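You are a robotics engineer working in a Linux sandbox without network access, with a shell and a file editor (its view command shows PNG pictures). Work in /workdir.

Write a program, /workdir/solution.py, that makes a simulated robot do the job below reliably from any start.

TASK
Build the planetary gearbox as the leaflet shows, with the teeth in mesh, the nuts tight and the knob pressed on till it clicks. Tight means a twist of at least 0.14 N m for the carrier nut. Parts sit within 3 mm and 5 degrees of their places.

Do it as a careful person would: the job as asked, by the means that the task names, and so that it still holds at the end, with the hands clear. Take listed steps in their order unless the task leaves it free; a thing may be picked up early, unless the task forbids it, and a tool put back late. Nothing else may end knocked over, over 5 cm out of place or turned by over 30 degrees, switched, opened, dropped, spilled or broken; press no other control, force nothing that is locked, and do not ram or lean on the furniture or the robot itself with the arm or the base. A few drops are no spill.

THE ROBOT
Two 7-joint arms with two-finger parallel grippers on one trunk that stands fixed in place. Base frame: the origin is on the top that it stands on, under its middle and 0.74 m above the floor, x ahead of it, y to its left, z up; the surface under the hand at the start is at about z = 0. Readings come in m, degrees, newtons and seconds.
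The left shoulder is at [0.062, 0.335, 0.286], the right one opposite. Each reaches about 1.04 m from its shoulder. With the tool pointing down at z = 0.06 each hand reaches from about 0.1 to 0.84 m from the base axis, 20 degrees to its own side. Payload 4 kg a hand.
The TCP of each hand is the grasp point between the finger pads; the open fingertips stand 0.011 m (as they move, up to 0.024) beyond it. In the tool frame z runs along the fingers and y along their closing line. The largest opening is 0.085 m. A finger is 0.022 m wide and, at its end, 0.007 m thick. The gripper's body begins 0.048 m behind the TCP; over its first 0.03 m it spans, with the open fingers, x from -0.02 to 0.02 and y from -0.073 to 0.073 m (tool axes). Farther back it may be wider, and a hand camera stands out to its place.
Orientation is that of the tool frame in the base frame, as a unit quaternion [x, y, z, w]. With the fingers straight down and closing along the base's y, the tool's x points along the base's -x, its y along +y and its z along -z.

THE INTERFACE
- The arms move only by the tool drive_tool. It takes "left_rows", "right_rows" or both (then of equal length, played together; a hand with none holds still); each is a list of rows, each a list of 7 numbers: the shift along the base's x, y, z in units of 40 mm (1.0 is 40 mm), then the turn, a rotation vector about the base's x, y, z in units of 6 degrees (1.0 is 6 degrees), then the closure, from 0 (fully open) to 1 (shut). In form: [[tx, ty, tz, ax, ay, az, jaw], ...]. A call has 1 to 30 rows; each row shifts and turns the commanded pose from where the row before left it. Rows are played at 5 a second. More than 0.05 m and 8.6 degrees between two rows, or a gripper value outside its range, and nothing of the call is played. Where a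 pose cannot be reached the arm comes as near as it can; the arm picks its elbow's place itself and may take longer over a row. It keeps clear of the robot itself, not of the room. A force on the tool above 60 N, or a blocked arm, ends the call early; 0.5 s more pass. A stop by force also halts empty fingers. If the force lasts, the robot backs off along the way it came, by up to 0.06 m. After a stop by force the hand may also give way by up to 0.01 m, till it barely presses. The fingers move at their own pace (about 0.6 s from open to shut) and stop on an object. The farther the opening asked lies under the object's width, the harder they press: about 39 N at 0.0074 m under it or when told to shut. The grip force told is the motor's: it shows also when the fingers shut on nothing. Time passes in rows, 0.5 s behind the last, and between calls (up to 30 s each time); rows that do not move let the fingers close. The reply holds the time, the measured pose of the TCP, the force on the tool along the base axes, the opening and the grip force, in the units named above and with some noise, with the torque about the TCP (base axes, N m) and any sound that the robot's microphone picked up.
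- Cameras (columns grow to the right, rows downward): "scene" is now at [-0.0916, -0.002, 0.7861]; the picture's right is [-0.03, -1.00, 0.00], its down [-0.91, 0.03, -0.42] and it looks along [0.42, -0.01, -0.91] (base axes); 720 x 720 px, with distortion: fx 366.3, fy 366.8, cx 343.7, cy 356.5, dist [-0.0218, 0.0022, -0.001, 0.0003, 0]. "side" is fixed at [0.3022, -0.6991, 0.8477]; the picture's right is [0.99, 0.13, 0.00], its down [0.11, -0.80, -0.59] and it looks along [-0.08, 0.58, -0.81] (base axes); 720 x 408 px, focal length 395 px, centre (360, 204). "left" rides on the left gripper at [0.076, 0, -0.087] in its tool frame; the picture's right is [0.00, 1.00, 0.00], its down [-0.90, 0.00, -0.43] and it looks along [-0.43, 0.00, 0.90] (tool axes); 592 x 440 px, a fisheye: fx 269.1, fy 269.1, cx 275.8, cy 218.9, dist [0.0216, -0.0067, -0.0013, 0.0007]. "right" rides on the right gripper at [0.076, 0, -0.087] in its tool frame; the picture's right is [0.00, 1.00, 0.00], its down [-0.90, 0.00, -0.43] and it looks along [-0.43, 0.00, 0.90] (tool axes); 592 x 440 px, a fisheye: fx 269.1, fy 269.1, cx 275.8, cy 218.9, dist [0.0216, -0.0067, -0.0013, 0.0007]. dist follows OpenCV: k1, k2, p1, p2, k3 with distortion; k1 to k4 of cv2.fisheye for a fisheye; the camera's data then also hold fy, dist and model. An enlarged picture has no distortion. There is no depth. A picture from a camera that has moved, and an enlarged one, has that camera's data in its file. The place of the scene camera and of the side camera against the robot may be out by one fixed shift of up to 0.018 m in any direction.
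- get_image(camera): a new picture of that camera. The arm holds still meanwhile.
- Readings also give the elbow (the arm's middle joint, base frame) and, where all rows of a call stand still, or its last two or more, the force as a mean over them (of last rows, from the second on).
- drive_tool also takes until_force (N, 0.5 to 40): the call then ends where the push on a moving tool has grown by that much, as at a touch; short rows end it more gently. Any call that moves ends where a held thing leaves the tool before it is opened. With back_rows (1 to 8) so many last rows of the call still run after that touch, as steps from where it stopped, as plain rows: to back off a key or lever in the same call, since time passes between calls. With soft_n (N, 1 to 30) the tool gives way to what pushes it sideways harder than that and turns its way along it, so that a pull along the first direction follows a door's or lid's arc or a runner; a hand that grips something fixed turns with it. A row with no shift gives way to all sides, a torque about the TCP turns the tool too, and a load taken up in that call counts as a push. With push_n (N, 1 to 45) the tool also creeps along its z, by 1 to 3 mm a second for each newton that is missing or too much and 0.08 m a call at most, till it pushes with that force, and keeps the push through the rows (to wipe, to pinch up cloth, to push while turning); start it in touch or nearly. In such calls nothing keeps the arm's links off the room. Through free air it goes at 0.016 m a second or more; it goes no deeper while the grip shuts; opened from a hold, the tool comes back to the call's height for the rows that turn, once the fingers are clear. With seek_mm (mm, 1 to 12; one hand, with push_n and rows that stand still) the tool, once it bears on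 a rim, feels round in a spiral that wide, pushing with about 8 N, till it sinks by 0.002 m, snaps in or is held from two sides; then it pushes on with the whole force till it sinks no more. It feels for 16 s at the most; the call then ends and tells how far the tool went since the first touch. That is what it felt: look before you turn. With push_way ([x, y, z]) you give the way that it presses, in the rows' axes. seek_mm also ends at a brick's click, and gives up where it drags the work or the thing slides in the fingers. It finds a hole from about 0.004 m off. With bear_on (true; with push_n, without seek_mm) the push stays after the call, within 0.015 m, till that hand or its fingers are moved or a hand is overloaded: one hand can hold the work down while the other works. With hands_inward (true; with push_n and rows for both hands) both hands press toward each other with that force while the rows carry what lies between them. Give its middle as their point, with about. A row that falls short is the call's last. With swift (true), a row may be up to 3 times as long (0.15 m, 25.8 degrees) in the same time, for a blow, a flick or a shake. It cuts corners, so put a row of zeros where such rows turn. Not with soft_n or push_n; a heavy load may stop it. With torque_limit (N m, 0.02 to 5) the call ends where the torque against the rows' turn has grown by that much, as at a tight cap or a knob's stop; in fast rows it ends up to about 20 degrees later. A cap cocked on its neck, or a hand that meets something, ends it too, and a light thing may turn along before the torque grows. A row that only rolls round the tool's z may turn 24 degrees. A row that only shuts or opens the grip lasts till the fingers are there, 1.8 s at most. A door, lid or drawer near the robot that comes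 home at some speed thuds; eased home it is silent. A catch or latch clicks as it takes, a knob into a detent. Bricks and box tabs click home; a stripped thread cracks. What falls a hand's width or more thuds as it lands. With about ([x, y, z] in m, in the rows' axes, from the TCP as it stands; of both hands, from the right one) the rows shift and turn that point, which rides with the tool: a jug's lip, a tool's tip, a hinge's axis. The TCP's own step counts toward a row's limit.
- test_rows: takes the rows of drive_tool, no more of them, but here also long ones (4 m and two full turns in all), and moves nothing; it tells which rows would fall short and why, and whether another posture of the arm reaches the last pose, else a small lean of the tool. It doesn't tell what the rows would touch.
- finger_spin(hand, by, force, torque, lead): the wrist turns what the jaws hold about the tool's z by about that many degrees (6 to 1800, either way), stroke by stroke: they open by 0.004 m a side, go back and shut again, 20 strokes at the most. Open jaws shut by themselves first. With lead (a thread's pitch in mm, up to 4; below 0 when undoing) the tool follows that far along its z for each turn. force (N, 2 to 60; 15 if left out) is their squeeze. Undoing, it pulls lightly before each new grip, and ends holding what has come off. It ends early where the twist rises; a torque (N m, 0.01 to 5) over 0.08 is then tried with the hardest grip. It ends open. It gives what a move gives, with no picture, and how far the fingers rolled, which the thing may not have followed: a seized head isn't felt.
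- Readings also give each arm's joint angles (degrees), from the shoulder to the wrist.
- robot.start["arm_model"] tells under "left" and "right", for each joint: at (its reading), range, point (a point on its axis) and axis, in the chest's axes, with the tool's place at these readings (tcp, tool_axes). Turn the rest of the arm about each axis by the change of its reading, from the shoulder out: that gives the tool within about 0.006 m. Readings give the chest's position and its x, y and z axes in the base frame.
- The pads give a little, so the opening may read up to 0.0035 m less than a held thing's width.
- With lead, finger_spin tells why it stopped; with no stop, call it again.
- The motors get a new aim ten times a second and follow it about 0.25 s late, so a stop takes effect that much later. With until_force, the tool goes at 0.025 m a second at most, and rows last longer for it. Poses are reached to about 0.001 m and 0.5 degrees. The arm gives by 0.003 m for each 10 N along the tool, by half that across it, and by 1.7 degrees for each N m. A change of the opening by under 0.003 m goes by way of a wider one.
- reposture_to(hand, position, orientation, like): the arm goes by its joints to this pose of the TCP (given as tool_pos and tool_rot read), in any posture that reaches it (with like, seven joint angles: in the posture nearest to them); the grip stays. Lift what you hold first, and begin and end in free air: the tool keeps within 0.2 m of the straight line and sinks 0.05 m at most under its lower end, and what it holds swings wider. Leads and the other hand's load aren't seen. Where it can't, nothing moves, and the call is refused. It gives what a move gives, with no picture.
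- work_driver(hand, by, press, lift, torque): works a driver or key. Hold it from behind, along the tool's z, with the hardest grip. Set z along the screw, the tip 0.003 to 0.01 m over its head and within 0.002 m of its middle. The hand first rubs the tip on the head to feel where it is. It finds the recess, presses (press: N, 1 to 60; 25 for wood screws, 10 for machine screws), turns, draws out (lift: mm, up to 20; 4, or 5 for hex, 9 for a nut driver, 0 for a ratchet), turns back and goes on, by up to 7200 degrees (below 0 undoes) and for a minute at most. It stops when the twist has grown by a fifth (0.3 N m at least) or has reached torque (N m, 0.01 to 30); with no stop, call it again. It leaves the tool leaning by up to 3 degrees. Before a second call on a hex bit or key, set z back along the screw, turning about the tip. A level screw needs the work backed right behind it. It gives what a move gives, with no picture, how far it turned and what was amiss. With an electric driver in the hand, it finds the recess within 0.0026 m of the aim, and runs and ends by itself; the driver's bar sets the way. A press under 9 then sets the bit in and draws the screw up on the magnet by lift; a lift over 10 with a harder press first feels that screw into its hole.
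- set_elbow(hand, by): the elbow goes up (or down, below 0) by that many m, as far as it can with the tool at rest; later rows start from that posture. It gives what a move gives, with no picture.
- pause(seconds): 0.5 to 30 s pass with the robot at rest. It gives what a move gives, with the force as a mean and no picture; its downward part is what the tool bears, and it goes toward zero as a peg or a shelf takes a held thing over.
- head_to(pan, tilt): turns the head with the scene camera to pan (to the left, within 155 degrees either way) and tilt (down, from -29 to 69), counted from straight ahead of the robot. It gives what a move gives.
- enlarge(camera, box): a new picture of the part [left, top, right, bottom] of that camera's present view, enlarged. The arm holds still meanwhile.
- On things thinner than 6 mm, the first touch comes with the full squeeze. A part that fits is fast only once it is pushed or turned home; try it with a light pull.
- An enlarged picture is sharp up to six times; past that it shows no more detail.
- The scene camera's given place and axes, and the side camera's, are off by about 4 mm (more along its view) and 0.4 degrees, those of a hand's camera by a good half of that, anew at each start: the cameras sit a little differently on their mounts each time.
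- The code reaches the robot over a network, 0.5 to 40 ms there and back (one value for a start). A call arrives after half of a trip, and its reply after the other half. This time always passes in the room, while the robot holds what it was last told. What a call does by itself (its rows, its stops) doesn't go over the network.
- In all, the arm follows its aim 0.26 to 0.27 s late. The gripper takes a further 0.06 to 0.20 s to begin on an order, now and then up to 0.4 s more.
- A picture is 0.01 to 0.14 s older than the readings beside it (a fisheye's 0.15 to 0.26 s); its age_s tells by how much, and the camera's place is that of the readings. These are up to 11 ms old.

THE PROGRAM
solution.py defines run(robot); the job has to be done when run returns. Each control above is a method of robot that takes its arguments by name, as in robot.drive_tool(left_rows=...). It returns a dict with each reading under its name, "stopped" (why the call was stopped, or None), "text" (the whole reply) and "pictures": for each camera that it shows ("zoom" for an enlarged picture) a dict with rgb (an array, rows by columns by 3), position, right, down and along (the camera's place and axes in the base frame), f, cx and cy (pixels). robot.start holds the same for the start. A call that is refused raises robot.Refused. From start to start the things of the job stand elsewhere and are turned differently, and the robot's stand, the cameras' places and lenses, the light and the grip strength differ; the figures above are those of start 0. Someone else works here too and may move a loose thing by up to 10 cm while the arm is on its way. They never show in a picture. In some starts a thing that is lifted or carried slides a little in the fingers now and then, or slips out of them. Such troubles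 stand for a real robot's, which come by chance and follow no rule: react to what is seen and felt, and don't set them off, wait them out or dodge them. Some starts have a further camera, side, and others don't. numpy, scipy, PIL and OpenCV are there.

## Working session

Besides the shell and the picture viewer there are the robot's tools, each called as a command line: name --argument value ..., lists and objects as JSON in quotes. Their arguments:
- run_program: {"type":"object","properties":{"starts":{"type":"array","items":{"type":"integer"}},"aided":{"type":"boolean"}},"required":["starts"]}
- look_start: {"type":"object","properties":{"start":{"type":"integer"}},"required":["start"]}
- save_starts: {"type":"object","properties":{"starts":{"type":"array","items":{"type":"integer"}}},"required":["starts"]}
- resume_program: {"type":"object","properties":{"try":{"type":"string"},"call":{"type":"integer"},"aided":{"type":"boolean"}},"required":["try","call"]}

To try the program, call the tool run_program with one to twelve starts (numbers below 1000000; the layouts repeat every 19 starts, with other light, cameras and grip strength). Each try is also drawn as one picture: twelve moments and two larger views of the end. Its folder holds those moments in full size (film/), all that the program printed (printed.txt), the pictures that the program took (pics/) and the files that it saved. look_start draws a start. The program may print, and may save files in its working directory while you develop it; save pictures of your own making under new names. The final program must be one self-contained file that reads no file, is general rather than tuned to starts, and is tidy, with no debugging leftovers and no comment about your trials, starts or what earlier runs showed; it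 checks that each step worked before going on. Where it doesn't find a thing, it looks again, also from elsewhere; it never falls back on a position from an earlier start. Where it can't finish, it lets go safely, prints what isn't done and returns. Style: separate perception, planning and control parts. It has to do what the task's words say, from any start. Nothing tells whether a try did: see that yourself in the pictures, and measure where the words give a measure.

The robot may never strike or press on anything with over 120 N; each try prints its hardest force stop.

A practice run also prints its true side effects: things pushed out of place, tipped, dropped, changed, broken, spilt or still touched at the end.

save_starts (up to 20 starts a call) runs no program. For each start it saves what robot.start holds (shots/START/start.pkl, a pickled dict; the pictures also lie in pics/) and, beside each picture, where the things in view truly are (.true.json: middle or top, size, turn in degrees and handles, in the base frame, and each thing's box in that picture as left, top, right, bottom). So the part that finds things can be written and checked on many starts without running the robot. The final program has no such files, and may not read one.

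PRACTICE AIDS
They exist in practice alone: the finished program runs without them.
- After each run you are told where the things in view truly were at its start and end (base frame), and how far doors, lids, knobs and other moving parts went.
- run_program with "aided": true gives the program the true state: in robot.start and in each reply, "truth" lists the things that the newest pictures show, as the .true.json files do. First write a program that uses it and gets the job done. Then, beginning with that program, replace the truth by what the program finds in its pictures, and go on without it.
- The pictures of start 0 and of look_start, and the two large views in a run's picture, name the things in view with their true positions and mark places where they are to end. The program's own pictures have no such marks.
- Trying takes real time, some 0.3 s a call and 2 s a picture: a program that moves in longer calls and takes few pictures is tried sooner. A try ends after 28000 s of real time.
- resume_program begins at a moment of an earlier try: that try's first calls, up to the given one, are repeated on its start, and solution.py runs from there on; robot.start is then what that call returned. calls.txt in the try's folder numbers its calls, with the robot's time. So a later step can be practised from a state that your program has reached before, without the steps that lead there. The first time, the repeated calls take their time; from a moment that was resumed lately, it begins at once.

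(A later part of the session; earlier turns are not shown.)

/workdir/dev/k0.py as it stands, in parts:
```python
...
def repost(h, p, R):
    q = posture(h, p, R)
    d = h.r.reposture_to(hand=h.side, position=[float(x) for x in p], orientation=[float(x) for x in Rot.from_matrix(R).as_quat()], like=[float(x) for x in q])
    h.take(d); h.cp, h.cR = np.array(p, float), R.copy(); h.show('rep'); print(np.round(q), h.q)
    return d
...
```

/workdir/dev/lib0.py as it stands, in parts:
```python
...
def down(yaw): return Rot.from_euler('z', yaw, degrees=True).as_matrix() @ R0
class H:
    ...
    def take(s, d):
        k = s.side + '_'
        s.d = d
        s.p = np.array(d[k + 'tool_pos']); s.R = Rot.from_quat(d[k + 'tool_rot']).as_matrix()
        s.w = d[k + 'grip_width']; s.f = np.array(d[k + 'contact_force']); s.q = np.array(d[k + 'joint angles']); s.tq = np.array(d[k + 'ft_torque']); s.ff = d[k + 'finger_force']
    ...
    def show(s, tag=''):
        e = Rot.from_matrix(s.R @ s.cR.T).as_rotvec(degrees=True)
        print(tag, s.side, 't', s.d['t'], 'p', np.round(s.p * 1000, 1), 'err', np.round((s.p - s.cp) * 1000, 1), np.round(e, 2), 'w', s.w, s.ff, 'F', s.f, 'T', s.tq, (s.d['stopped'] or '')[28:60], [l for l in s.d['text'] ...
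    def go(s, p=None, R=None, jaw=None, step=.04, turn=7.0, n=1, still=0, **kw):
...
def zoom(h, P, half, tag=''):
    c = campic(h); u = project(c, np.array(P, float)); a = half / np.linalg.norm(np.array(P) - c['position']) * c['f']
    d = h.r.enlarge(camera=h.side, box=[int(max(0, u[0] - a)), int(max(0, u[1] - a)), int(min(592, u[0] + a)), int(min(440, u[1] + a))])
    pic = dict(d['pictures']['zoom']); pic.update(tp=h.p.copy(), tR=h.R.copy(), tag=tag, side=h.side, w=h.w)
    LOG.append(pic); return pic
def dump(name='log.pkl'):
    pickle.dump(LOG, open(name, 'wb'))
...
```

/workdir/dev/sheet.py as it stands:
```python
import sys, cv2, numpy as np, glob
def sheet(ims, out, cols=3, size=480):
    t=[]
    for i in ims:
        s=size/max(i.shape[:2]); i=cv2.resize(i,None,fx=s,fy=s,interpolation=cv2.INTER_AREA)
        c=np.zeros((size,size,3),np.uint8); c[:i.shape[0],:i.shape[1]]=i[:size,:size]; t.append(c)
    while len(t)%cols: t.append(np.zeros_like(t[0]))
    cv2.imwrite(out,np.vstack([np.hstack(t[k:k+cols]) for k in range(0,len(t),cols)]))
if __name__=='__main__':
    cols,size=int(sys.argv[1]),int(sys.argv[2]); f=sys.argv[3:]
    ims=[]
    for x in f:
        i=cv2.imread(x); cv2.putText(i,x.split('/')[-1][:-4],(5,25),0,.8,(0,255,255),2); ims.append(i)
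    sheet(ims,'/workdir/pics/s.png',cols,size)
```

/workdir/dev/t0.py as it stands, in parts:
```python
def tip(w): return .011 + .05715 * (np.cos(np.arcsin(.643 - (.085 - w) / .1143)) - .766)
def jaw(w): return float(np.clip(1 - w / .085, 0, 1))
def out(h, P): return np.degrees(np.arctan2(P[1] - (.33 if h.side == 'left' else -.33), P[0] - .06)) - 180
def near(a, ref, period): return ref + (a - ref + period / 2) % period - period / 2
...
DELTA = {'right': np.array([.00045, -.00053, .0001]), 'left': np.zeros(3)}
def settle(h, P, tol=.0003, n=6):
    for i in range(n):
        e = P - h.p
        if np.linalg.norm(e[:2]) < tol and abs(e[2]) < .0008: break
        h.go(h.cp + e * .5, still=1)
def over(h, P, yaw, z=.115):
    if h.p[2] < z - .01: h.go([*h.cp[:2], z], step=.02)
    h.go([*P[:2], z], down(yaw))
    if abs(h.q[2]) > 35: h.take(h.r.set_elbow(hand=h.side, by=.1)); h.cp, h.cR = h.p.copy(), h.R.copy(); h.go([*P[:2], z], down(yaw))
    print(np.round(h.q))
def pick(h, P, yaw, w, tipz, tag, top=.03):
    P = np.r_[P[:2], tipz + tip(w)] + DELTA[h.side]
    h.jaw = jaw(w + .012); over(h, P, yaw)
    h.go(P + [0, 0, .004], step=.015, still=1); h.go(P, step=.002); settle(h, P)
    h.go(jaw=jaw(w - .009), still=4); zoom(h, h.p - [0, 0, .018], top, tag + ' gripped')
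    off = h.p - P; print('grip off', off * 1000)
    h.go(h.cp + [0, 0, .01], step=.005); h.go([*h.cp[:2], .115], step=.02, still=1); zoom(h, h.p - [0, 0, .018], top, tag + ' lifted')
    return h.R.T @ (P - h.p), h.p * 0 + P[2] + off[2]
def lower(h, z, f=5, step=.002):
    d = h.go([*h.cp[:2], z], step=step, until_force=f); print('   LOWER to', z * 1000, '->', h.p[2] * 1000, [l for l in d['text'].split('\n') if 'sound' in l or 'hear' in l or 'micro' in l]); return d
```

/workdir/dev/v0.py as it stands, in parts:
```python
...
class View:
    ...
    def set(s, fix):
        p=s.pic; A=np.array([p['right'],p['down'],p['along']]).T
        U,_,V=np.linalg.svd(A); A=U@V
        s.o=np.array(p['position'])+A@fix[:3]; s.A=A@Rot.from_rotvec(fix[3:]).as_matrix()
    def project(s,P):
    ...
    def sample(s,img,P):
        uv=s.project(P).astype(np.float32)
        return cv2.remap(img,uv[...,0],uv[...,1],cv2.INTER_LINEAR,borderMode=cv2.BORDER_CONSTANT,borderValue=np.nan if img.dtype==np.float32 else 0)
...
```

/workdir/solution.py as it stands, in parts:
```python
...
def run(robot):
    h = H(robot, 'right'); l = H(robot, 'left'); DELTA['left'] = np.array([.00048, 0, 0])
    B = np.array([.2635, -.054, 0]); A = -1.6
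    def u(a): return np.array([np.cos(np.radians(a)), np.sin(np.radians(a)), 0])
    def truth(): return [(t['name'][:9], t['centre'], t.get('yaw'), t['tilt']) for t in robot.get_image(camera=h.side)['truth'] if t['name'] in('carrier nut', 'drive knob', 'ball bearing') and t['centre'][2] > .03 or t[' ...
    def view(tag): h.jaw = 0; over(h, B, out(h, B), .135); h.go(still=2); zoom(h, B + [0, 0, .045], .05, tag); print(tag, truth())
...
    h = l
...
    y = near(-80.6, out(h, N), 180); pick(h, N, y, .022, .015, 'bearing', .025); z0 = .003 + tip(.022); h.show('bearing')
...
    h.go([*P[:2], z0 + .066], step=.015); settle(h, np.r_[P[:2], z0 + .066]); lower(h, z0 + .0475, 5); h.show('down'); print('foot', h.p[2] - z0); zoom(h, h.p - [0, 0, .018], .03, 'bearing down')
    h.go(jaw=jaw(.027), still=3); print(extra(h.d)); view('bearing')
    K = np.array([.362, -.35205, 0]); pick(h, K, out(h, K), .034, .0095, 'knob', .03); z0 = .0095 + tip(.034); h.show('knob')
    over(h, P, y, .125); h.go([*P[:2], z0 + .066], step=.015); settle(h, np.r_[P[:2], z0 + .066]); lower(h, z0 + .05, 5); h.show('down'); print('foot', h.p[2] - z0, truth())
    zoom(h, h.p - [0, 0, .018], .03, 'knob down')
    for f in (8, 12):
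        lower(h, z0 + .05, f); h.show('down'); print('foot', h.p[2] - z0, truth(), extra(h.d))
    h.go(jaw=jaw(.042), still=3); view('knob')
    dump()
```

resume_program --try "012_start0" --call 312 --aided true

```text
start 0: the program ran to its end; ended at 753 s after 37 calls; force stops 0; side effects: none; picture: runs/015_start0/film.png
truly, at the start (base frame, m): gearbox base middle [0.264, -0.051, 0.03], turned -91.0 degrees; ring gear middle [0.19, 0.18, 0.008], turned -95.0 degrees; ball bearing middle [0.225, -0.173, 0.016], turned -81.0 degrees; ball bearing middle [0.232, -0.216, 0.016], turned -81.0 degrees; ball bearing middle [0.239, -0.26, 0.016], turned -81.0 degrees; ball bearing middle [0.247, -0.303, 0.016], turned -81.0 degrees; ball bearing middle [0.254, -0.346, 0.016], turned -81.0 degrees; sun gear middle [0.359, -0.224, 0.024], turned -119.0 degrees; planet gear middle [0.228, 0.344, 0.011], turned -177.0 degrees; planet gear middle [0.319, 0.274, 0.011], turned -137.0 degrees; planet gear middle [0.101, 0.023, 0.011], turned 125.0 degrees; planet carrier middle [0.493, -0.444, 0.006], turned 179.0 degrees; carrier nut middle [0.397, 0.037, 0.007], turned 179.0 degrees; carrier nut middle [0.406, -0.412, 0.007], turned -98.0 degrees; carrier nut middle [0.412, -0.145, 0.007], turned 40.0 degrees; drive knob middle [0.362, -0.352, 0.009], turned -5.0 degrees
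truly, at the end (base frame, m): gearbox base middle [0.264, -0.055, 0.03], turned -92.0 degrees; ring gear middle [0.264, -0.054, 0.022], turned -96.0 degrees; ball bearing middle [0.248, -0.023, 0.019], turned -72.0 degrees; ball bearing middle [0.254, -0.347, 0.016], turned -81.0 degrees; sun gear middle [0.264, -0.054, 0.039], turned -80.0 degrees; planet gear middle [0.158, 0.352, 0.011], turned -175.0 degrees; planet gear middle [0.301, -0.056, 0.026], turned 152.0 degrees; planet gear middle [0.245, -0.085, 0.026], turned 150.0 degrees; planet carrier middle [0.273, -0.056, 0.044], turned -92.0 degrees; carrier nut middle [0.397, 0.037, 0.007], turned 179.0 degrees; carrier nut middle [0.406, -0.412, 0.007], turned -98.0 degrees; carrier nut middle [0.3, -0.056, 0.053], turned 174.0 degrees; drive knob middle [0.362, -0.352, 0.009], turned -5.0 degrees; bearing holder middle [0.239, -0.26, 0.009], turned -81.0 degrees; leaflet middle [0.578, -0.034, 0.133], turned -89.0 degrees
[ 67.1  25.9  24.5 119.1 -16.9  38.1 -77.7]
grip right t 719.4 p [300.6 -54.7  75.1] err [-0.   0.5  0.3] [-0.02  0.36  0.07] w 0.0202 38.4 F [ 0.  -0.6  0.4] T [ 0.04  0.02 -0.04]  []
0 -138.7 [ 0.14  0.13 -0.04] [-2.5  2.7  0. ] [('gearbox b', [0.264, -0.054, 0.03], -91.0, 0), ('carrier n', [0.3, -0.055, 0.053], 177.0, 0)] []
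1 -140.4 [-0.02 -0.03  0.08] [-3.7  2.2  0.1] [('gearbox b', [0.264, -0.054, 0.03], -92.0, 0), ('carrier n', [0.3, -0.055, 0.053], 176.0, 0)] []
2 -142.7 [0.14 0.1  0.07] [-0.1  0.2 -0.1] [('gearbox b', [0.264, -0.054, 0.03], -92.0, 0), ('carrier n', [0.3, -0.055, 0.053], 176.0, 0)] []
3 -144.7 [ 0.03  0.07 -0.03] [-3.7  0.6  0.4] [('gearbox b', [0.264, -0.054, 0.03], -92.0, 0), ('carrier n', [0.3, -0.055, 0.053], 175.0, 0)] []
4 -146.8 [ 0.06 -0.01  0.1 ] [-0.1  1.1  0.1] [('gearbox b', [0.264, -0.054, 0.03], -92.0, 0), ('carrier n', [0.3, -0.055, 0.053], 175.0, 0)] []
5 -148.7 [ 0.09  0.04 -0.04] [ 3.4 -0.5  0.7] [('gearbox b', [0.264, -0.054, 0.03], -92.0, 0), ('carrier n', [0.3, -0.055, 0.053], 175.0, 0)] []
6 -150.8 [-0.16 -0.12 -0.07] [ 1.1  1.4 -4.7] [('gearbox b', [0.264, -0.054, 0.03], -92.0, 0), ('carrier n', [0.3, -0.055, 0.053], 175.0, 0)] []
7 -152.7 [0.06 0.05 0.07] [-1.5  0.6 -4.3] [('gearbox b', [0.264, -0.055, 0.03], -92.0, 0), ('carrier n', [0.3, -0.056, 0.053], 174.0, 0)] []
[ 52.  19.  -2. 120.   1.  41.  -1.]
nut [('gearbox b', [0.264, -0.055, 0.03], -92.0, 0), ('carrier n', [0.3, -0.056, 0.053], 174.0, 0)]
[-36.   9. -34. 145.  11.  28. -89.]
SHORT ['right hand out of reach, approached as far as the arm can: row 2 (row 2: joint 4 at its end (1 is at the shoulder); short by 0.003 m and 0.0 degrees)']
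```

```bash
cd /workdir; cut -c1-300 runs/015_start0/printed.txt | head -16; python dev/sheet.py 4 400 runs/015_start0/pics/*_zoom.png
```

```text
[ 67.1  25.9  24.5 119.1 -16.9  38.1 -77.7]
grip right t 719.4 p [300.6 -54.7  75.1] err [-0.   0.5  0.3] [-0.02  0.36  0.07] w 0.0202 38.4 F [ 0.  -0.6  0.4] T [ 0.04  0.02 -0.04]  []
0 -138.7 [ 0.14  0.13 -0.04] [-2.5  2.7  0. ] [('gearbox b', [0.264, -0.054, 0.03], -91.0, 0), ('carrier n', [0.3, -0.055, 0.053], 177.0, 0)] []
1 -140.4 [-0.02 -0.03  0.08] [-3.7  2.2  0.1] [('gearbox b', [0.264, -0.054, 0.03], -92.0, 0), ('carrier n', [0.3, -0.055, 0.053], 176.0, 0)] []
2 -142.7 [0.14 0.1  0.07] [-0.1  0.2 -0.1] [('gearbox b', [0.264, -0.054, 0.03], -92.0, 0), ('carrier n', [0.3, -0.055, 0.053], 176.0, 0)] []
3 -144.7 [ 0.03  0.07 -0.03] [-3.7  0.6  0.4] [('gearbox b', [0.264, -0.054, 0.03], -92.0, 0), ('carrier n', [0.3, -0.055, 0.053], 175.0, 0)] []
4 -146.8 [ 0.06 -0.01  0.1 ] [-0.1  1.1  0.1] [('gearbox b', [0.264, -0.054, 0.03], -92.0, 0), ('carrier n', [0.3, -0.055, 0.053], 175.0, 0)] []
5 -148.7 [ 0.09  0.04 -0.04] [ 3.4 -0.5  0.7] [('gearbox b', [0.264, -0.054, 0.03], -92.0, 0), ('carrier n', [0.3, -0.055, 0.053], 175.0, 0)] []
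6 -150.8 [-0.16 -0.12 -0.07] [ 1.1  1.4 -4.7] [('gearbox b', [0.264, -0.054, 0.03], -92.0, 0), ('carrier n', [0.3, -0.055, 0.053], 175.0, 0)] []
7 -152.7 [0.06 0.05 0.07] [-1.5  0.6 -4.3] [('gearbox b', [0.264, -0.055, 0.03], -92.0, 0), ('carrier n', [0.3, -0.056, 0.053], 174.0, 0)] []
[ 52.  19.  -2. 120.   1.  41.  -1.]
nut [('gearbox b', [0.264, -0.055, 0.03], -92.0, 0), ('carrier n', [0.3, -0.056, 0.053], 174.0, 0)]
[-36.   9. -34. 145.  11.  28. -89.]
SHORT ['right hand out of reach, approached as far as the arm can: row 2 (row 2: joint 4 at its end (1 is at the shoulder); short by 0.003 m and 0.0 degrees)']
```

View /workdir/pics/s.png

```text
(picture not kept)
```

```bash
cd /workdir
cat > dev/e10.py <<'E'
def extra(d): return [l for l in d['text'].split('\n') if not l.startswith(('left', 'right', 'chest', 'head', 't:', 'truth'))]
def run(robot):
    h = H(robot, 'right'); l = H(robot, 'left'); DELTA['left'] = np.array([.00048, 0, 0])
    B = np.array([.2635, -.054, 0]); A = -1.6
    def u(a): return np.array([np.cos(np.radians(a)), np.sin(np.radians(a)), 0])
    def truth(): return [(t['name'][:9], t['centre'], t.get('yaw'), t['tilt']) for t in robot.get_image(camera=h.side)['truth'] if t['name'] in('carrier nut', 'drive knob', 'ball bearing') and t['centre'][2] > .03 or t['name'] == 'gearbox base']
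    def view(tag): h.jaw = 0; over(h, B, out(h, B), .135); h.go(still=2); zoom(h, B + [0, 0, .045], .05, tag); print(tag, truth())
    for tq in (.2, .26, .35):
        d = robot.finger_spin(hand='right', by=90, lead=.8, torque=tq); h.take(d); print(tq, d['t'], extra(d), truth(), h.q)
    h.cp, h.cR = h.p.copy(), h.R.copy(); h.jaw = jaw(.03); h.go(h.p + [0, 0, .06], step=.02); repost(h, np.array([.25, -.60, .40]), down(130))
    h = l
    N = np.array([.22462, -.17239, 0]) + 4 * .044 * u(-80.6); repost(h, np.array([.3, -.05, .2]), down(out(h, B)))
    y = near(-80.6, out(h, N), 180); pick(h, N, y, .022, .015, 'bearing', .025); z0 = .003 + tip(.022); h.show('bearing')
    P = B + DELTA['left']; y = near(A, out(h, B), 60); over(h, P, y, .125)
    h.go([*P[:2], z0 + .066], step=.015); settle(h, np.r_[P[:2], z0 + .066]); lower(h, z0 + .0475, 5); h.show('down'); print('foot', h.p[2] - z0); zoom(h, h.p - [0, 0, .018], .03, 'bearing down')
    h.go(jaw=jaw(.027), still=3); print(extra(h.d)); view('bearing')
    K = np.array([.362, -.35205, 0]); pick(h, K, out(h, K), .034, .0095, 'knob', .03); z0 = .0095 + tip(.034); h.show('knob')
    over(h, P, y, .125); h.go([*P[:2], z0 + .066], step=.015); settle(h, np.r_[P[:2], z0 + .066]); lower(h, z0 + .05, 5); h.show('down'); print('foot', h.p[2] - z0, truth())
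    zoom(h, h.p - [0, 0, .018], .03, 'knob down')
    for f in (8, 12):
        lower(h, z0 + .05, f); h.show('down'); print('foot', h.p[2] - z0, truth(), extra(h.d))
    h.go(jaw=jaw(.042), still=3); view('knob')
    dump()
E
cat dev/lib0.py dev/k0.py dev/t0.py dev/e10.py > solution.py
```

```text
(no output)
```

resume_program --try "012_start0" --call 312 --aided true

```text
start 0: the program ran to its end; ended at 792 s after 36 calls; force stops 0; side effects: none; picture: runs/016_start0/film.png
truly, at the start (base frame, m): gearbox base middle [0.264, -0.051, 0.03], turned -91.0 degrees; ring gear middle [0.19, 0.18, 0.008], turned -95.0 degrees; ball bearing middle [0.225, -0.173, 0.016], turned -81.0 degrees; ball bearing middle [0.232, -0.216, 0.016], turned -81.0 degrees; ball bearing middle [0.239, -0.26, 0.016], turned -81.0 degrees; ball bearing middle [0.247, -0.303, 0.016], turned -81.0 degrees; ball bearing middle [0.254, -0.346, 0.016], turned -81.0 degrees; sun gear middle [0.359, -0.224, 0.024], turned -119.0 degrees; planet gear middle [0.228, 0.344, 0.011], turned -177.0 degrees; planet gear middle [0.319, 0.274, 0.011], turned -137.0 degrees; planet gear middle [0.101, 0.023, 0.011], turned 125.0 degrees; planet carrier middle [0.493, -0.444, 0.006], turned 179.0 degrees; carrier nut middle [0.397, 0.037, 0.007], turned 179.0 degrees; carrier nut middle [0.406, -0.412, 0.007], turned -98.0 degrees; carrier nut middle [0.412, -0.145, 0.007], turned 40.0 degrees; drive knob middle [0.362, -0.352, 0.009], turned -5.0 degrees
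truly, at the end (base frame, m): gearbox base middle [0.265, -0.054, 0.03], turned -92.0 degrees; ring gear middle [0.265, -0.054, 0.022], turned -96.0 degrees; ball bearing middle [0.248, -0.022, 0.019], turned -71.0 degrees; ball bearing middle [0.265, -0.054, 0.048], turned -69.0 degrees; sun gear middle [0.265, -0.054, 0.039], turned -79.0 degrees; planet gear middle [0.158, 0.352, 0.011], turned -175.0 degrees; planet gear middle [0.301, -0.055, 0.026], turned 153.0 degrees; planet gear middle [0.246, -0.084, 0.026], turned 151.0 degrees; planet carrier middle [0.274, -0.055, 0.044], turned -92.0 degrees; carrier nut middle [0.397, 0.037, 0.007], turned 179.0 degrees; carrier nut middle [0.406, -0.412, 0.007], turned -98.0 degrees; carrier nut middle [0.301, -0.055, 0.053], turned 163.0 degrees; drive knob middle [0.362, -0.352, 0.009], turned -5.0 degrees; bearing holder middle [0.239, -0.26, 0.009], turned -81.0 degrees; leaflet middle [0.578, -0.034, 0.133], turned -89.0 degrees
0.2 712.4 ['fingers rolled: 21.0', 'strokes: 2', 'stopped: the twist at the wrist rose to the torque asked for'] [('gearbox b', [0.264, -0.054, 0.03], -91.0, 0), ('carrier n', [0.3, -0.055, 0.053], 172.0, 0)] [  78.3   32.9   40.6  122.   -35.8   36.5 -129.5]
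0.26 725.8 ['fingers rolled: 26.0', 'strokes: 2', 'stopped: the twist at the wrist rose to the torque asked for'] [('gearbox b', [0.264, -0.054, 0.03], -92.0, 0), ('carrier n', [0.3, -0.055, 0.053], 164.0, 0)] [  83.    35.3   47.8  122.   -41.4   39.7 -150.2]
0.35 737.1 ['fingers rolled: 1.0', 'strokes: 2', 'stopped: the twist at the wrist rose to the torque asked for'] [('gearbox b', [0.264, -0.054, 0.03], -92.0, 0), ('carrier n', [0.3, -0.055, 0.053], 163.0, 0)] [  83.2   35.6   48.4  121.9  -42.    40.1 -152.3]
rep right t 748.0 p [ 249.9 -600.   399.5] err [-0.1  0.  -0.5] [ 0.21 -0.1  -0.05] w 0.0297 0.1 F [-0.1 -0.2  0.1] T [0.02 0.   0.01]  []
[-55.   2.   0.  87.  -0.  91.   5.] [-45.5   1.9  10.3  87.6  -0.6  90.6   5.8]
rep left t 752.0 p [299.3 -50.1 199.7] err [-0.7 -0.1 -0.3] [ 0.31  0.08 -0.03] w 0.0268 0.0 F [-0.9 -0.2  0. ] T [-0.03  0.01 -0.02]  []
[58. 25.  0. 95. -0. 60.  5.] [55.9 25.2 -2.7 94.9  1.4 60.2  3.1]
[73. 68. -4. 26.  4. 87.  5.]
grip off [ 0.35463065 -0.07329956  0.56831744]
bearing left t 765.9 p [ 253.7 -345.1  114.5] err [-0.5  1.3 -0.5] [ 0.17 -0.15  0.09] w 0.022 38.1 F [ 0.2 -0.2 -0.3] T [0.03 0.01 0.01]  []
[ 61.  30.  -2. 104.   1.  47.  -1.]
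   LOWER to 74.6316825556875 -> 75.0 []
down left t 782.4 p [264.5 -54.4  75. ] err [-0.4 -0.7  0.4] [ 0.1  -0.06 -0.09] w 0.022 38.5 F [-0.9 -0.2  0.8] T [-0.03  0.02 -0.02]  []
foot 0.0478683174443125
[]
[ 60.  29.  -2. 103.   2.  48.  -1.]
bearing [('gearbox b', [0.265, -0.054, 0.03], -92.0, 0), ('ball bear', [0.265, -0.054, 0.048], -69.0, 0), ('carrier n', [0.301, -0.055, 0.053], 163.0, 0)]
SHORT ['left hand out of reach, approached as far as the arm can: row 11 (row 11: joint 4 at its end (1 is at the shoulder); short by 0.006 m and 0.0 degrees)']
```

```bash
cd /workdir; cut -c1-400 runs/016_start0/printed.txt | head -8; python dev/sheet.py 4 400 runs/016_start0/pics/*_zoom.png
```

```text
0.2 712.4 ['fingers rolled: 21.0', 'strokes: 2', 'stopped: the twist at the wrist rose to the torque asked for'] [('gearbox b', [0.264, -0.054, 0.03], -91.0, 0), ('carrier n', [0.3, -0.055, 0.053], 172.0, 0)] [  78.3   32.9   40.6  122.   -35.8   36.5 -129.5]
0.26 725.8 ['fingers rolled: 26.0', 'strokes: 2', 'stopped: the twist at the wrist rose to the torque asked for'] [('gearbox b', [0.264, -0.054, 0.03], -92.0, 0), ('carrier n', [0.3, -0.055, 0.053], 164.0, 0)] [  83.    35.3   47.8  122.   -41.4   39.7 -150.2]
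0.35 737.1 ['fingers rolled: 1.0', 'strokes: 2', 'stopped: the twist at the wrist rose to the torque asked for'] [('gearbox b', [0.264, -0.054, 0.03], -92.0, 0), ('carrier n', [0.3, -0.055, 0.053], 163.0, 0)] [  83.2   35.6   48.4  121.9  -42.    40.1 -152.3]
rep right t 748.0 p [ 249.9 -600.   399.5] err [-0.1  0.  -0.5] [ 0.21 -0.1  -0.05] w 0.0297 0.1 F [-0.1 -0.2  0.1] T [0.02 0.   0.01]  []
[-55.   2.   0.  87.  -0.  91.   5.] [-45.5   1.9  10.3  87.6  -0.6  90.6   5.8]
rep left t 752.0 p [299.3 -50.1 199.7] err [-0.7 -0.1 -0.3] [ 0.31  0.08 -0.03] w 0.0268 0.0 F [-0.9 -0.2  0. ] T [-0.03  0.01 -0.02]  []
[58. 25.  0. 95. -0. 60.  5.] [55.9 25.2 -2.7 94.9  1.4 60.2  3.1]
[73. 68. -4. 26.  4. 87.  5.]
```

View /workdir/pics/s.png

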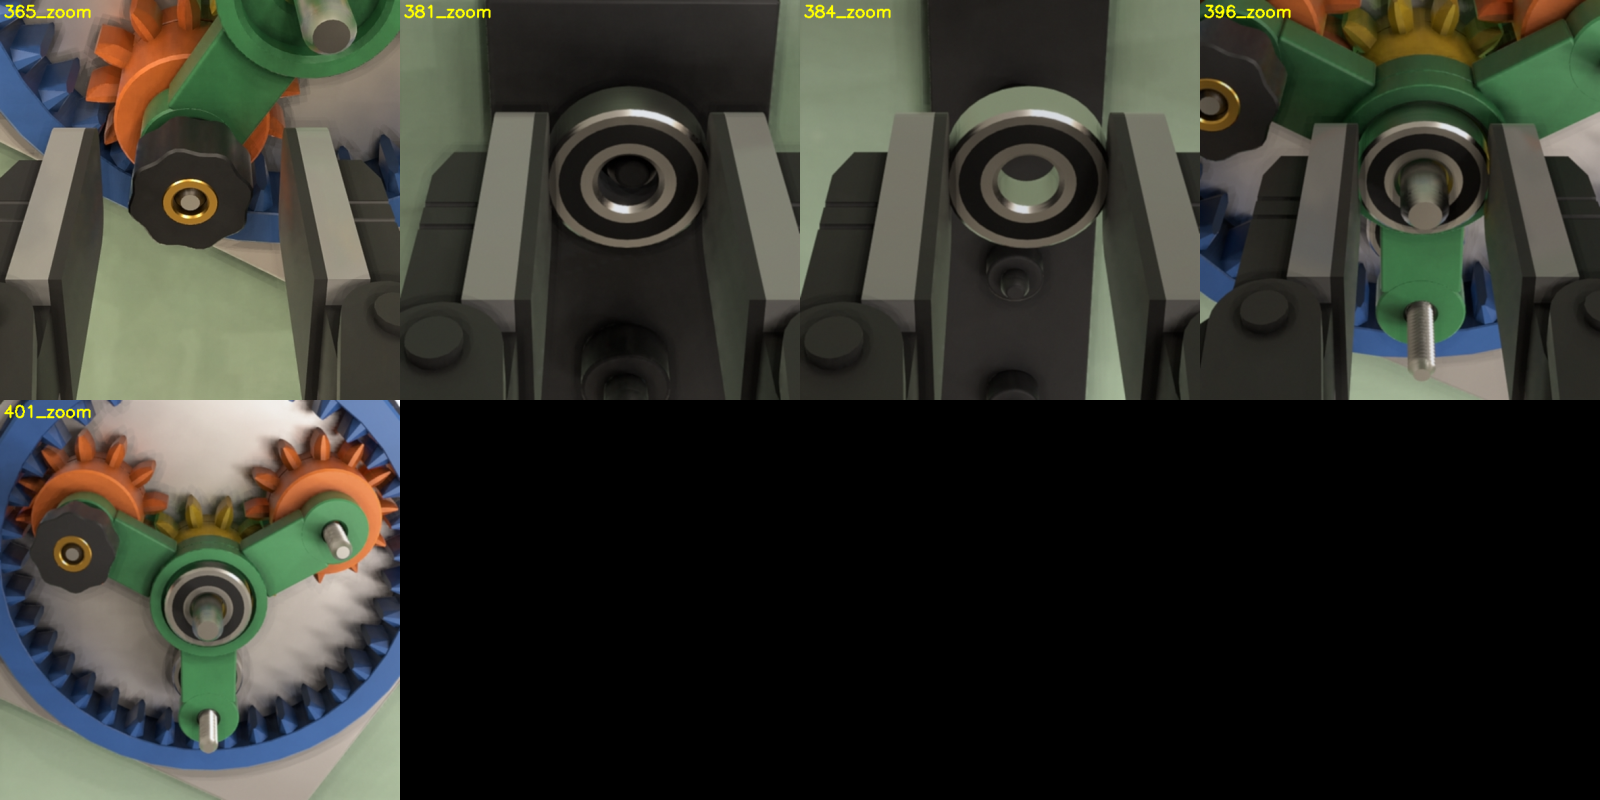

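```bash
cd /workdir
tail -1 runs/016_start0/calls.txt; cat > dev/e11.py <<'E'
def extra(d): return [l for l in d['text'].split('\n') if not l.startswith(('left', 'right', 'chest', 'head', 't:', 'truth', 'stopped in'))]
def run(robot):
    h = H(robot, 'right'); l = H(robot, 'left')
    B = np.array([.2646, -.0539, 0]); A = -1.6
    def truth(): return [(t['name'][:9], t['centre'], t['tilt']) for t in robot.get_image(camera=h.side)['truth'] if t['name'] in('drive knob', 'ball bearing') and t['centre'][2] > .03 or t['name'] == 'gearbox base']
    def view(tag): h.jaw = 0; over(h, B, out(h, B), .135); h.go(still=2); zoom(h, B + [0, 0, .045], .05, tag); print(tag, truth())
    repost(l, np.array([.29, .40, .46]), down(190))
    K = np.array([.362, -.35205, 0]); repost(h, K + [0, 0, .15], down(out(h, K)))
    pick(h, K, out(h, K), .034, .0095, 'knob', .03); z0 = .0095 + tip(.034); h.show('knob')
    P = B + DELTA['right']; y = near(A, out(h, B), 60)
    over(h, P, y, .125); h.go([*P[:2], z0 + .066], step=.015); settle(h, np.r_[P[:2], z0 + .066]); lower(h, z0 + .05, 5); h.show('down'); print('foot', h.p[2] - z0, truth())
    zoom(h, h.p - [0, 0, .018], .03, 'knob down')
    for f in (8, 12):
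        lower(h, z0 + .05, f); h.show('down'); print('foot', h.p[2] - z0, truth(), extra(h.d))
    h.go(jaw=jaw(.042), still=3); view('knob')
    h.go(jaw=1, still=4); z0 = tip(0); h.go([*P[:2], z0 + .084], step=.015)
    for f in (5, 15, 25, 35, 40):
        lower(h, z0 + .062, f); h.show('press'); print(f, 'top', h.p[2] - z0, truth(), extra(h.d))
    view('pressed')
    dump()
E
cat dev/lib0.py dev/k0.py dev/t0.py dev/e11.py > solution.py
```

```text
348 792.2 s drive_tool
```

resume_program --try "016_start0" --call 347 --aided true

```text
start 0: the program ran to its end; ended at 842 s after 44 calls; force stops 0; side effects: none; picture: runs/017_start0/film.png
truly, at the start (base frame, m): gearbox base middle [0.264, -0.051, 0.03], turned -91.0 degrees; ring gear middle [0.19, 0.18, 0.008], turned -95.0 degrees; ball bearing middle [0.225, -0.173, 0.016], turned -81.0 degrees; ball bearing middle [0.232, -0.216, 0.016], turned -81.0 degrees; ball bearing middle [0.239, -0.26, 0.016], turned -81.0 degrees; ball bearing middle [0.247, -0.303, 0.016], turned -81.0 degrees; ball bearing middle [0.254, -0.346, 0.016], turned -81.0 degrees; sun gear middle [0.359, -0.224, 0.024], turned -119.0 degrees; planet gear middle [0.228, 0.344, 0.011], turned -177.0 degrees; planet gear middle [0.319, 0.274, 0.011], turned -137.0 degrees; planet gear middle [0.101, 0.023, 0.011], turned 125.0 degrees; planet carrier middle [0.493, -0.444, 0.006], turned 179.0 degrees; carrier nut middle [0.397, 0.037, 0.007], turned 179.0 degrees; carrier nut middle [0.406, -0.412, 0.007], turned -98.0 degrees; carrier nut middle [0.412, -0.145, 0.007], turned 40.0 degrees; drive knob middle [0.362, -0.352, 0.009], turned -5.0 degrees
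truly, at the end (base frame, m): gearbox base middle [0.265, -0.054, 0.03], turned -92.0 degrees; ring gear middle [0.265, -0.054, 0.022], turned -96.0 degrees; ball bearing middle [0.248, -0.022, 0.019], turned -71.0 degrees; ball bearing middle [0.265, -0.054, 0.048], turned -69.0 degrees; sun gear middle [0.265, -0.054, 0.039], turned -79.0 degrees; planet gear middle [0.158, 0.352, 0.011], turned -175.0 degrees; planet gear middle [0.301, -0.055, 0.026], turned 153.0 degrees; planet gear middle [0.246, -0.084, 0.026], turned 150.0 degrees; planet carrier middle [0.274, -0.055, 0.044], turned -92.0 degrees; carrier nut middle [0.397, 0.037, 0.007], turned 179.0 degrees; carrier nut middle [0.406, -0.412, 0.007], turned -98.0 degrees; carrier nut middle [0.301, -0.055, 0.053], turned 163.0 degrees; drive knob middle [0.265, -0.054, 0.061], turned 58.0 degrees; bearing holder middle [0.239, -0.26, 0.009], turned -81.0 degrees; leaflet middle [0.578, -0.034, 0.133], turned -89.0 degrees
, [0.265, -0.055, 0.048], 0), ('drive kno', [0.265, -0.055, 0.061], 0)] []
   LOWER to 82.75538862448418 -> 86.3 []
down right t 819.0 p [265.4 -54.6  86.3] err [ 0.1 -0.2  3.5] [0. 0. 0.] w 0.0321 23.6 F [-1.2 -0.4  7.5] T [-0.01  0.05  0.  ]  []
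foot 0.05354461137551582 [('gearbox b', [0.265, -0.054, 0.03], 0), ('ball bear', [0.265, -0.055, 0.048], 0), ('drive kno', [0.265, -0.055, 0.061], 0)] []
[ 36.  21. -22. 119.  12.  42. -12.]
knob [('gearbox b', [0.265, -0.054, 0.03], 0), ('ball bear', [0.265, -0.055, 0.048], 0), ('drive kno', [0.265, -0.055, 0.061], 0)]
   LOWER to 86.08284558945459 -> 93.39999999999999 []
press right t 832.7 p [265.3 -55.   93.4] err [0. 0. 0.] [0. 0. 0.] w 0.0 31.8 F [ 0.  -0.4  1.4] T [0.   0.   0.01] d): the force on the tool change []
5 top 0.06931715441054542 [('gearbox b', [0.265, -0.054, 0.03], 0), ('ball bear', [0.265, -0.055, 0.048], 0), ('drive kno', [0.265, -0.055, 0.061], 0)] []
   LOWER to 86.08284558945459 -> 93.39999999999999 []
press right t 834.3 p [265.3 -54.1  93.4] err [0. 0. 0.] [0. 0. 0.] w 0.0 31.7 F [-0.2 -0.4  1.3] T [0.02 0.02 0.01] ): the force on the tool changed []
15 top 0.06931715441054542 [('gearbox b', [0.265, -0.054, 0.03], 0), ('ball bear', [0.265, -0.055, 0.048], 0), ('drive kno', [0.265, -0.055, 0.061], 0)] []
   LOWER to 86.08284558945459 -> 93.2 []
press right t 835.7 p [265.1 -53.6  93.2] err [-0.2  0.5  7.1] [-0.1  -0.31  0.  ] w 0.0 28.7 F [-0.5 -2.3 17.5] T [-0.11  0.11  0.01]  []
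25 top 0.06911715441054542 [('gearbox b', [0.265, -0.054, 0.03], 0), ('ball bear', [0.265, -0.055, 0.048], 0), ('drive kno', [0.265, -0.054, 0.061], 0)] []
   LOWER to 86.08284558945459 -> 93.39999999999999 []
press right t 836.5 p [265.1 -53.6  93.4] err [-0.2  0.5  7.3] [-0.1  -0.31  0.  ] w 0.0 29.5 F [-0.2 -2.7 16.4] T [-0.15  0.06 -0.01]  []
35 top 0.06931715441054542 [('gearbox b', [0.265, -0.054, 0.03], 0), ('ball bear', [0.265, -0.055, 0.048], 0), ('drive kno', [0.265, -0.054, 0.061], 0)] []
   LOWER to 86.08284558945459 -> 93.39999999999999 []
press right t 837.2 p [265.1 -53.6  93.4] err [-0.2  0.5  7.3] [-0.1  -0.31  0.  ] w 0.0 28.8 F [-0.7 -2.2 16.8] T [-0.13  0.04  0.01]  []
40 top 0.06931715441054542 [('gearbox b', [0.265, -0.054, 0.03], 0), ('ball bear', [0.265, -0.054, 0.048], 0), ('drive kno', [0.265, -0.054, 0.061], 0)] []
[ 36.  21. -22. 120.  12.  42. -12.]
pressed [('gearbox b', [0.265, -0.054, 0.03], 0), ('ball bear', [0.265, -0.054, 0.048], 0), ('drive kno', [0.265, -0.054, 0.061], 0)]
```

```bash
cd /workdir; cut -c1-400 runs/017_start0/printed.txt | head -8; python dev/sheet.py 3 400 runs/017_start0/pics/*_zoom.png
```

```text
rep left t 793.4 p [289.9 400.1 459.9] err [-0.1  0.1 -0.1] [-0.12  0.1  -0.02] w 0.0851 0.0 F [ 0.8 -0.6 -1. ] T [0.   0.03 0.03]  []
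[-17.  -9.   0.  87.  -0. 103.   7.] [-14.   -9.1   2.6  86.6   0.4 102.6   6.7]
rep right t 796.7 p [ 361.8 -351.9  150.2] err [-0.2  0.1  0.2] [-0.   -0.11  0.28] w 0.0293 0.2 F [-0.9 -0.7  0. ] T [0.01 0.05 0.04]  []
[ -4.  13.   0. 126.  -0.  41.   0.] [ -5.8  13.1  -1.7 125.6   0.6  41.3  -0.2]
[ -6.  18.  -2. 128.   1.  34.  -0.]
grip off [ 0.25       -0.02        1.34461138]
knob right t 807.5 p [ 362.8 -352.   114.5] err [ 0.4  0.6 -0.5] [-0.12 -0.11  0.16] w 0.0321 22.9 F [0.5 0.6 0. ] T [-0.02 -0.01  0.02]  []
[ 36.  22. -23. 120.  13.  39.  -9.]
```

View /workdir/pics/s.png

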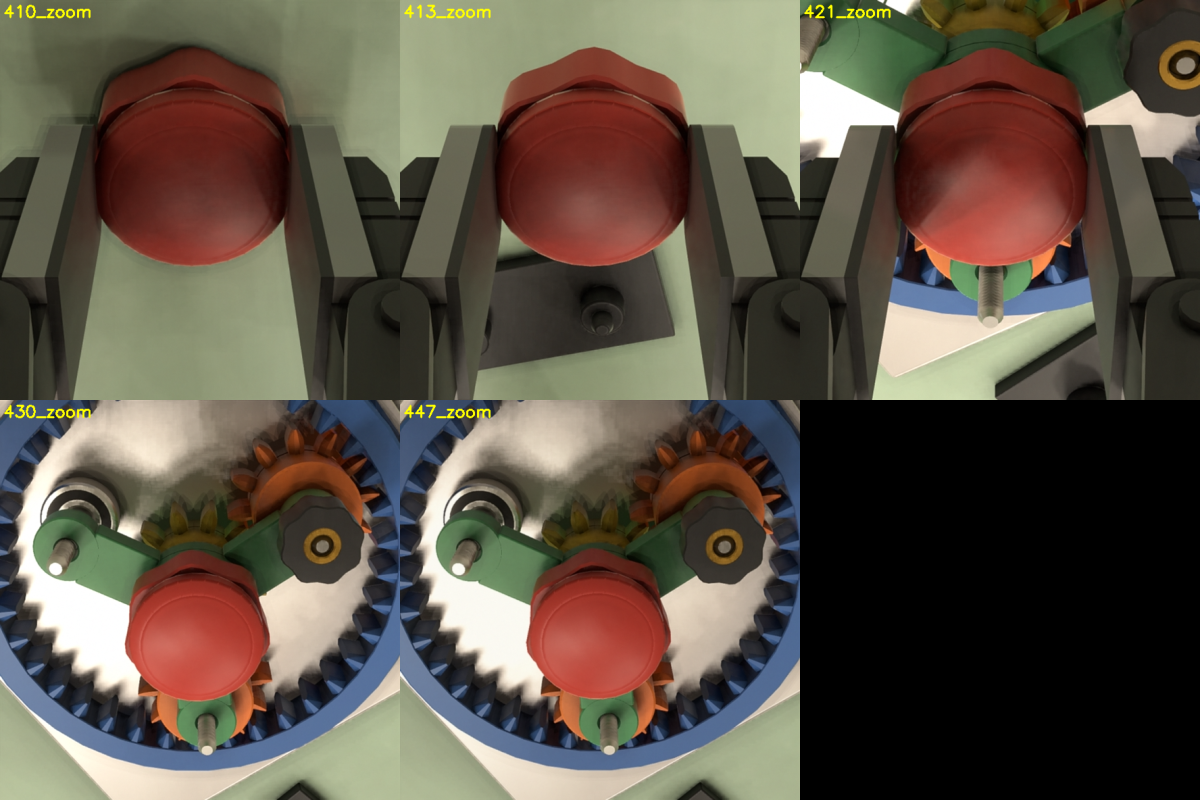

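```bash
cd /workdir; cut -c1-500 runs/017_start0/printed.txt | sed -n 8,20p; tail -45 runs/017_start0/calls.txt | head -30 | tr '\n' ';'
```

```text
[ 36.  22. -23. 120.  13.  39.  -9.]
   LOWER to 82.75538862448418 -> 86.4 ['heard: snap']
down right t 817.2 p [265.3 -54.4  86.4] err [0. 0. 0.] [0. 0. 0.] w 0.0321 22.8 F [-0.4 -0.5  1.3] T [-0.01  0.02 -0.02] ): the force on the tool changed ['heard: snap']
foot 0.05364461137551582 [('gearbox b', [0.265, -0.054, 0.03], 0), ('ball bear', [0.265, -0.055, 0.048], 0), ('drive kno', [0.265, -0.055, 0.061], 0)]
   LOWER to 82.75538862448418 -> 86.3 []
down right t 818.2 p [265.4 -54.6  86.3] err [ 0.1 -0.2  3.5] [0. 0. 0.] w 0.0321 22.8 F [-1.5 -0.5  7.7] T [-0.09  0.05 -0.02]  []
foot 0.05354461137551582 [('gearbox b', [0.265, -0.054, 0.03], 0), ('ball bear', [0.265, -0.055, 0.048], 0), ('drive kno', [0.265, -0.055, 0.061], 0)] []
   LOWER to 82.75538862448418 -> 86.3 []
down right t 819.0 p [265.4 -54.6  86.3] err [ 0.1 -0.2  3.5] [0. 0. 0.] w 0.0321 23.6 F [-1.2 -0.4  7.5] T [-0.01  0.05  0.  ]  []
foot 0.05354461137551582 [('gearbox b', [0.265, -0.054, 0.03], 0), ('ball bear', [0.265, -0.055, 0.048], 0), ('drive kno', [0.265, -0.055, 0.061], 0)] []
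[ 36.  21. -22. 119.  12.  42. -12.]
knob [('gearbox b', [0.265, -0.054, 0.03], 0), ('ball bear', [0.265, -0.055, 0.048], 0), ('drive kno', [0.265, -0.055, 0.061], 0)]
   LOWER to 86.08284558945459 -> 93.39999999999999 []
347 789.2 s get_image;348 793.4 s reposture_to;349 796.7 s reposture_to;350 797.9 s drive_tool;351 800.6 s drive_tool;352 801.8 s drive_tool;353 804.1 s drive_tool;354 804.2 s enlarge;355 805.3 s drive_tool;356 807.5 s drive_tool;357 807.5 s enlarge;358 808.7 s drive_tool;359 812.2 s drive_tool;360 813.6 s drive_tool;361 814.9 s drive_tool;362 817.2 s drive_tool;363 817.2 s get_image;364 817.2 s enlarge;365 818.2 s drive_tool;366 818.2 s get_image;367 819.0 s drive_tool;368 819.0 s get_image;369 821.4 s drive_tool;370 823.1 s drive_tool;371 824.3 s drive_tool;372 825.8 s drive_tool;373 825.9 s enlarge;374 825.9 s get_image;375 828.7 s drive_tool;376 830.0 s drive_tool;
```

```bash
cd /workdir
python - <<'E'
import pickle,numpy as np,sys,json,glob
sys.path.insert(0,'dev')
from v0 import *
tiles=[]
for n in range(19):
    s=pickle.load(open(f'shots/{n}/start.pkl','rb')); v=View(s['pictures']['scene'])
    gx=np.arange(.9,-.35,-.004); gy=np.arange(.95,-.95,-.004); X,Y=np.meshgrid(gx,gy,indexing='ij')
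    im=v.sample(v.rgb,np.stack([X,Y,0*X],-1)).copy()
    T=json.load(open(glob.glob(f'shots/{n}/pics/*scene.true.json')[0]))['things']
    lf=[t for t in T if t['name']=='leaflet']
    print(n,s['head pan, tilt'],np.round(s['pictures']['scene']['position'],3),[(t['centre'],t['size'],t['yaw'],t['tilt']) for t in lf], 'side' in s['pictures'])
    cv2.putText(im,str(n),(5,25),0,.8,(255,255,0),2); tiles.append(im)
tiles.append(0*im)
cv2.imwrite('pics/a.png',np.vstack([np.hstack(tiles[i:i+4]) for i in range(0,20,4)])[...,::-1])
E
```

```text
0 [-1.7, 65.3] [-0.092 -0.002  0.786] [] True
1 [17.1, 64.9] [-0.094  0.02   0.786] [] True
2 [-13.0, 57.7] [-0.082 -0.018  0.796] [] True
3 [25.5, 65.9] [-0.099  0.029  0.785] [] True
4 [-7.4, 58.0] [-0.082 -0.01   0.795] [] True
5 [24.6, 59.7] [-0.09   0.032  0.793] [] True
6 [9.0, 69.0] [-0.098  0.01   0.782] [] True
7 [35.1, 54.6] [-0.092  0.048  0.8  ] [] True
8 [4.7, 62.1] [-0.087  0.006  0.79 ] [] True
9 [1.2, 65.4] [-0.092  0.001  0.786] [] True
10 [15.1, 61.1] [-0.088  0.02   0.791] [] True
11 [21.6, 61.6] [-0.091  0.027  0.791] [] True
12 [20.4, 68.8] [-0.101  0.022  0.782] [] True
13 [10.2, 68.8] [-0.098  0.011  0.782] [] True
14 [-14.1, 68.8] [-0.099 -0.015  0.782] [] True
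15 [22.3, 61.9] [-0.092  0.028  0.79 ] [] True
16 [2.2, 68.8] [-0.097  0.002  0.782] [] True
17 [2.4, 64.3] [-0.09   0.003  0.787] [] True
18 [2.3, 68.8] [-0.097  0.002  0.782] [] True
```

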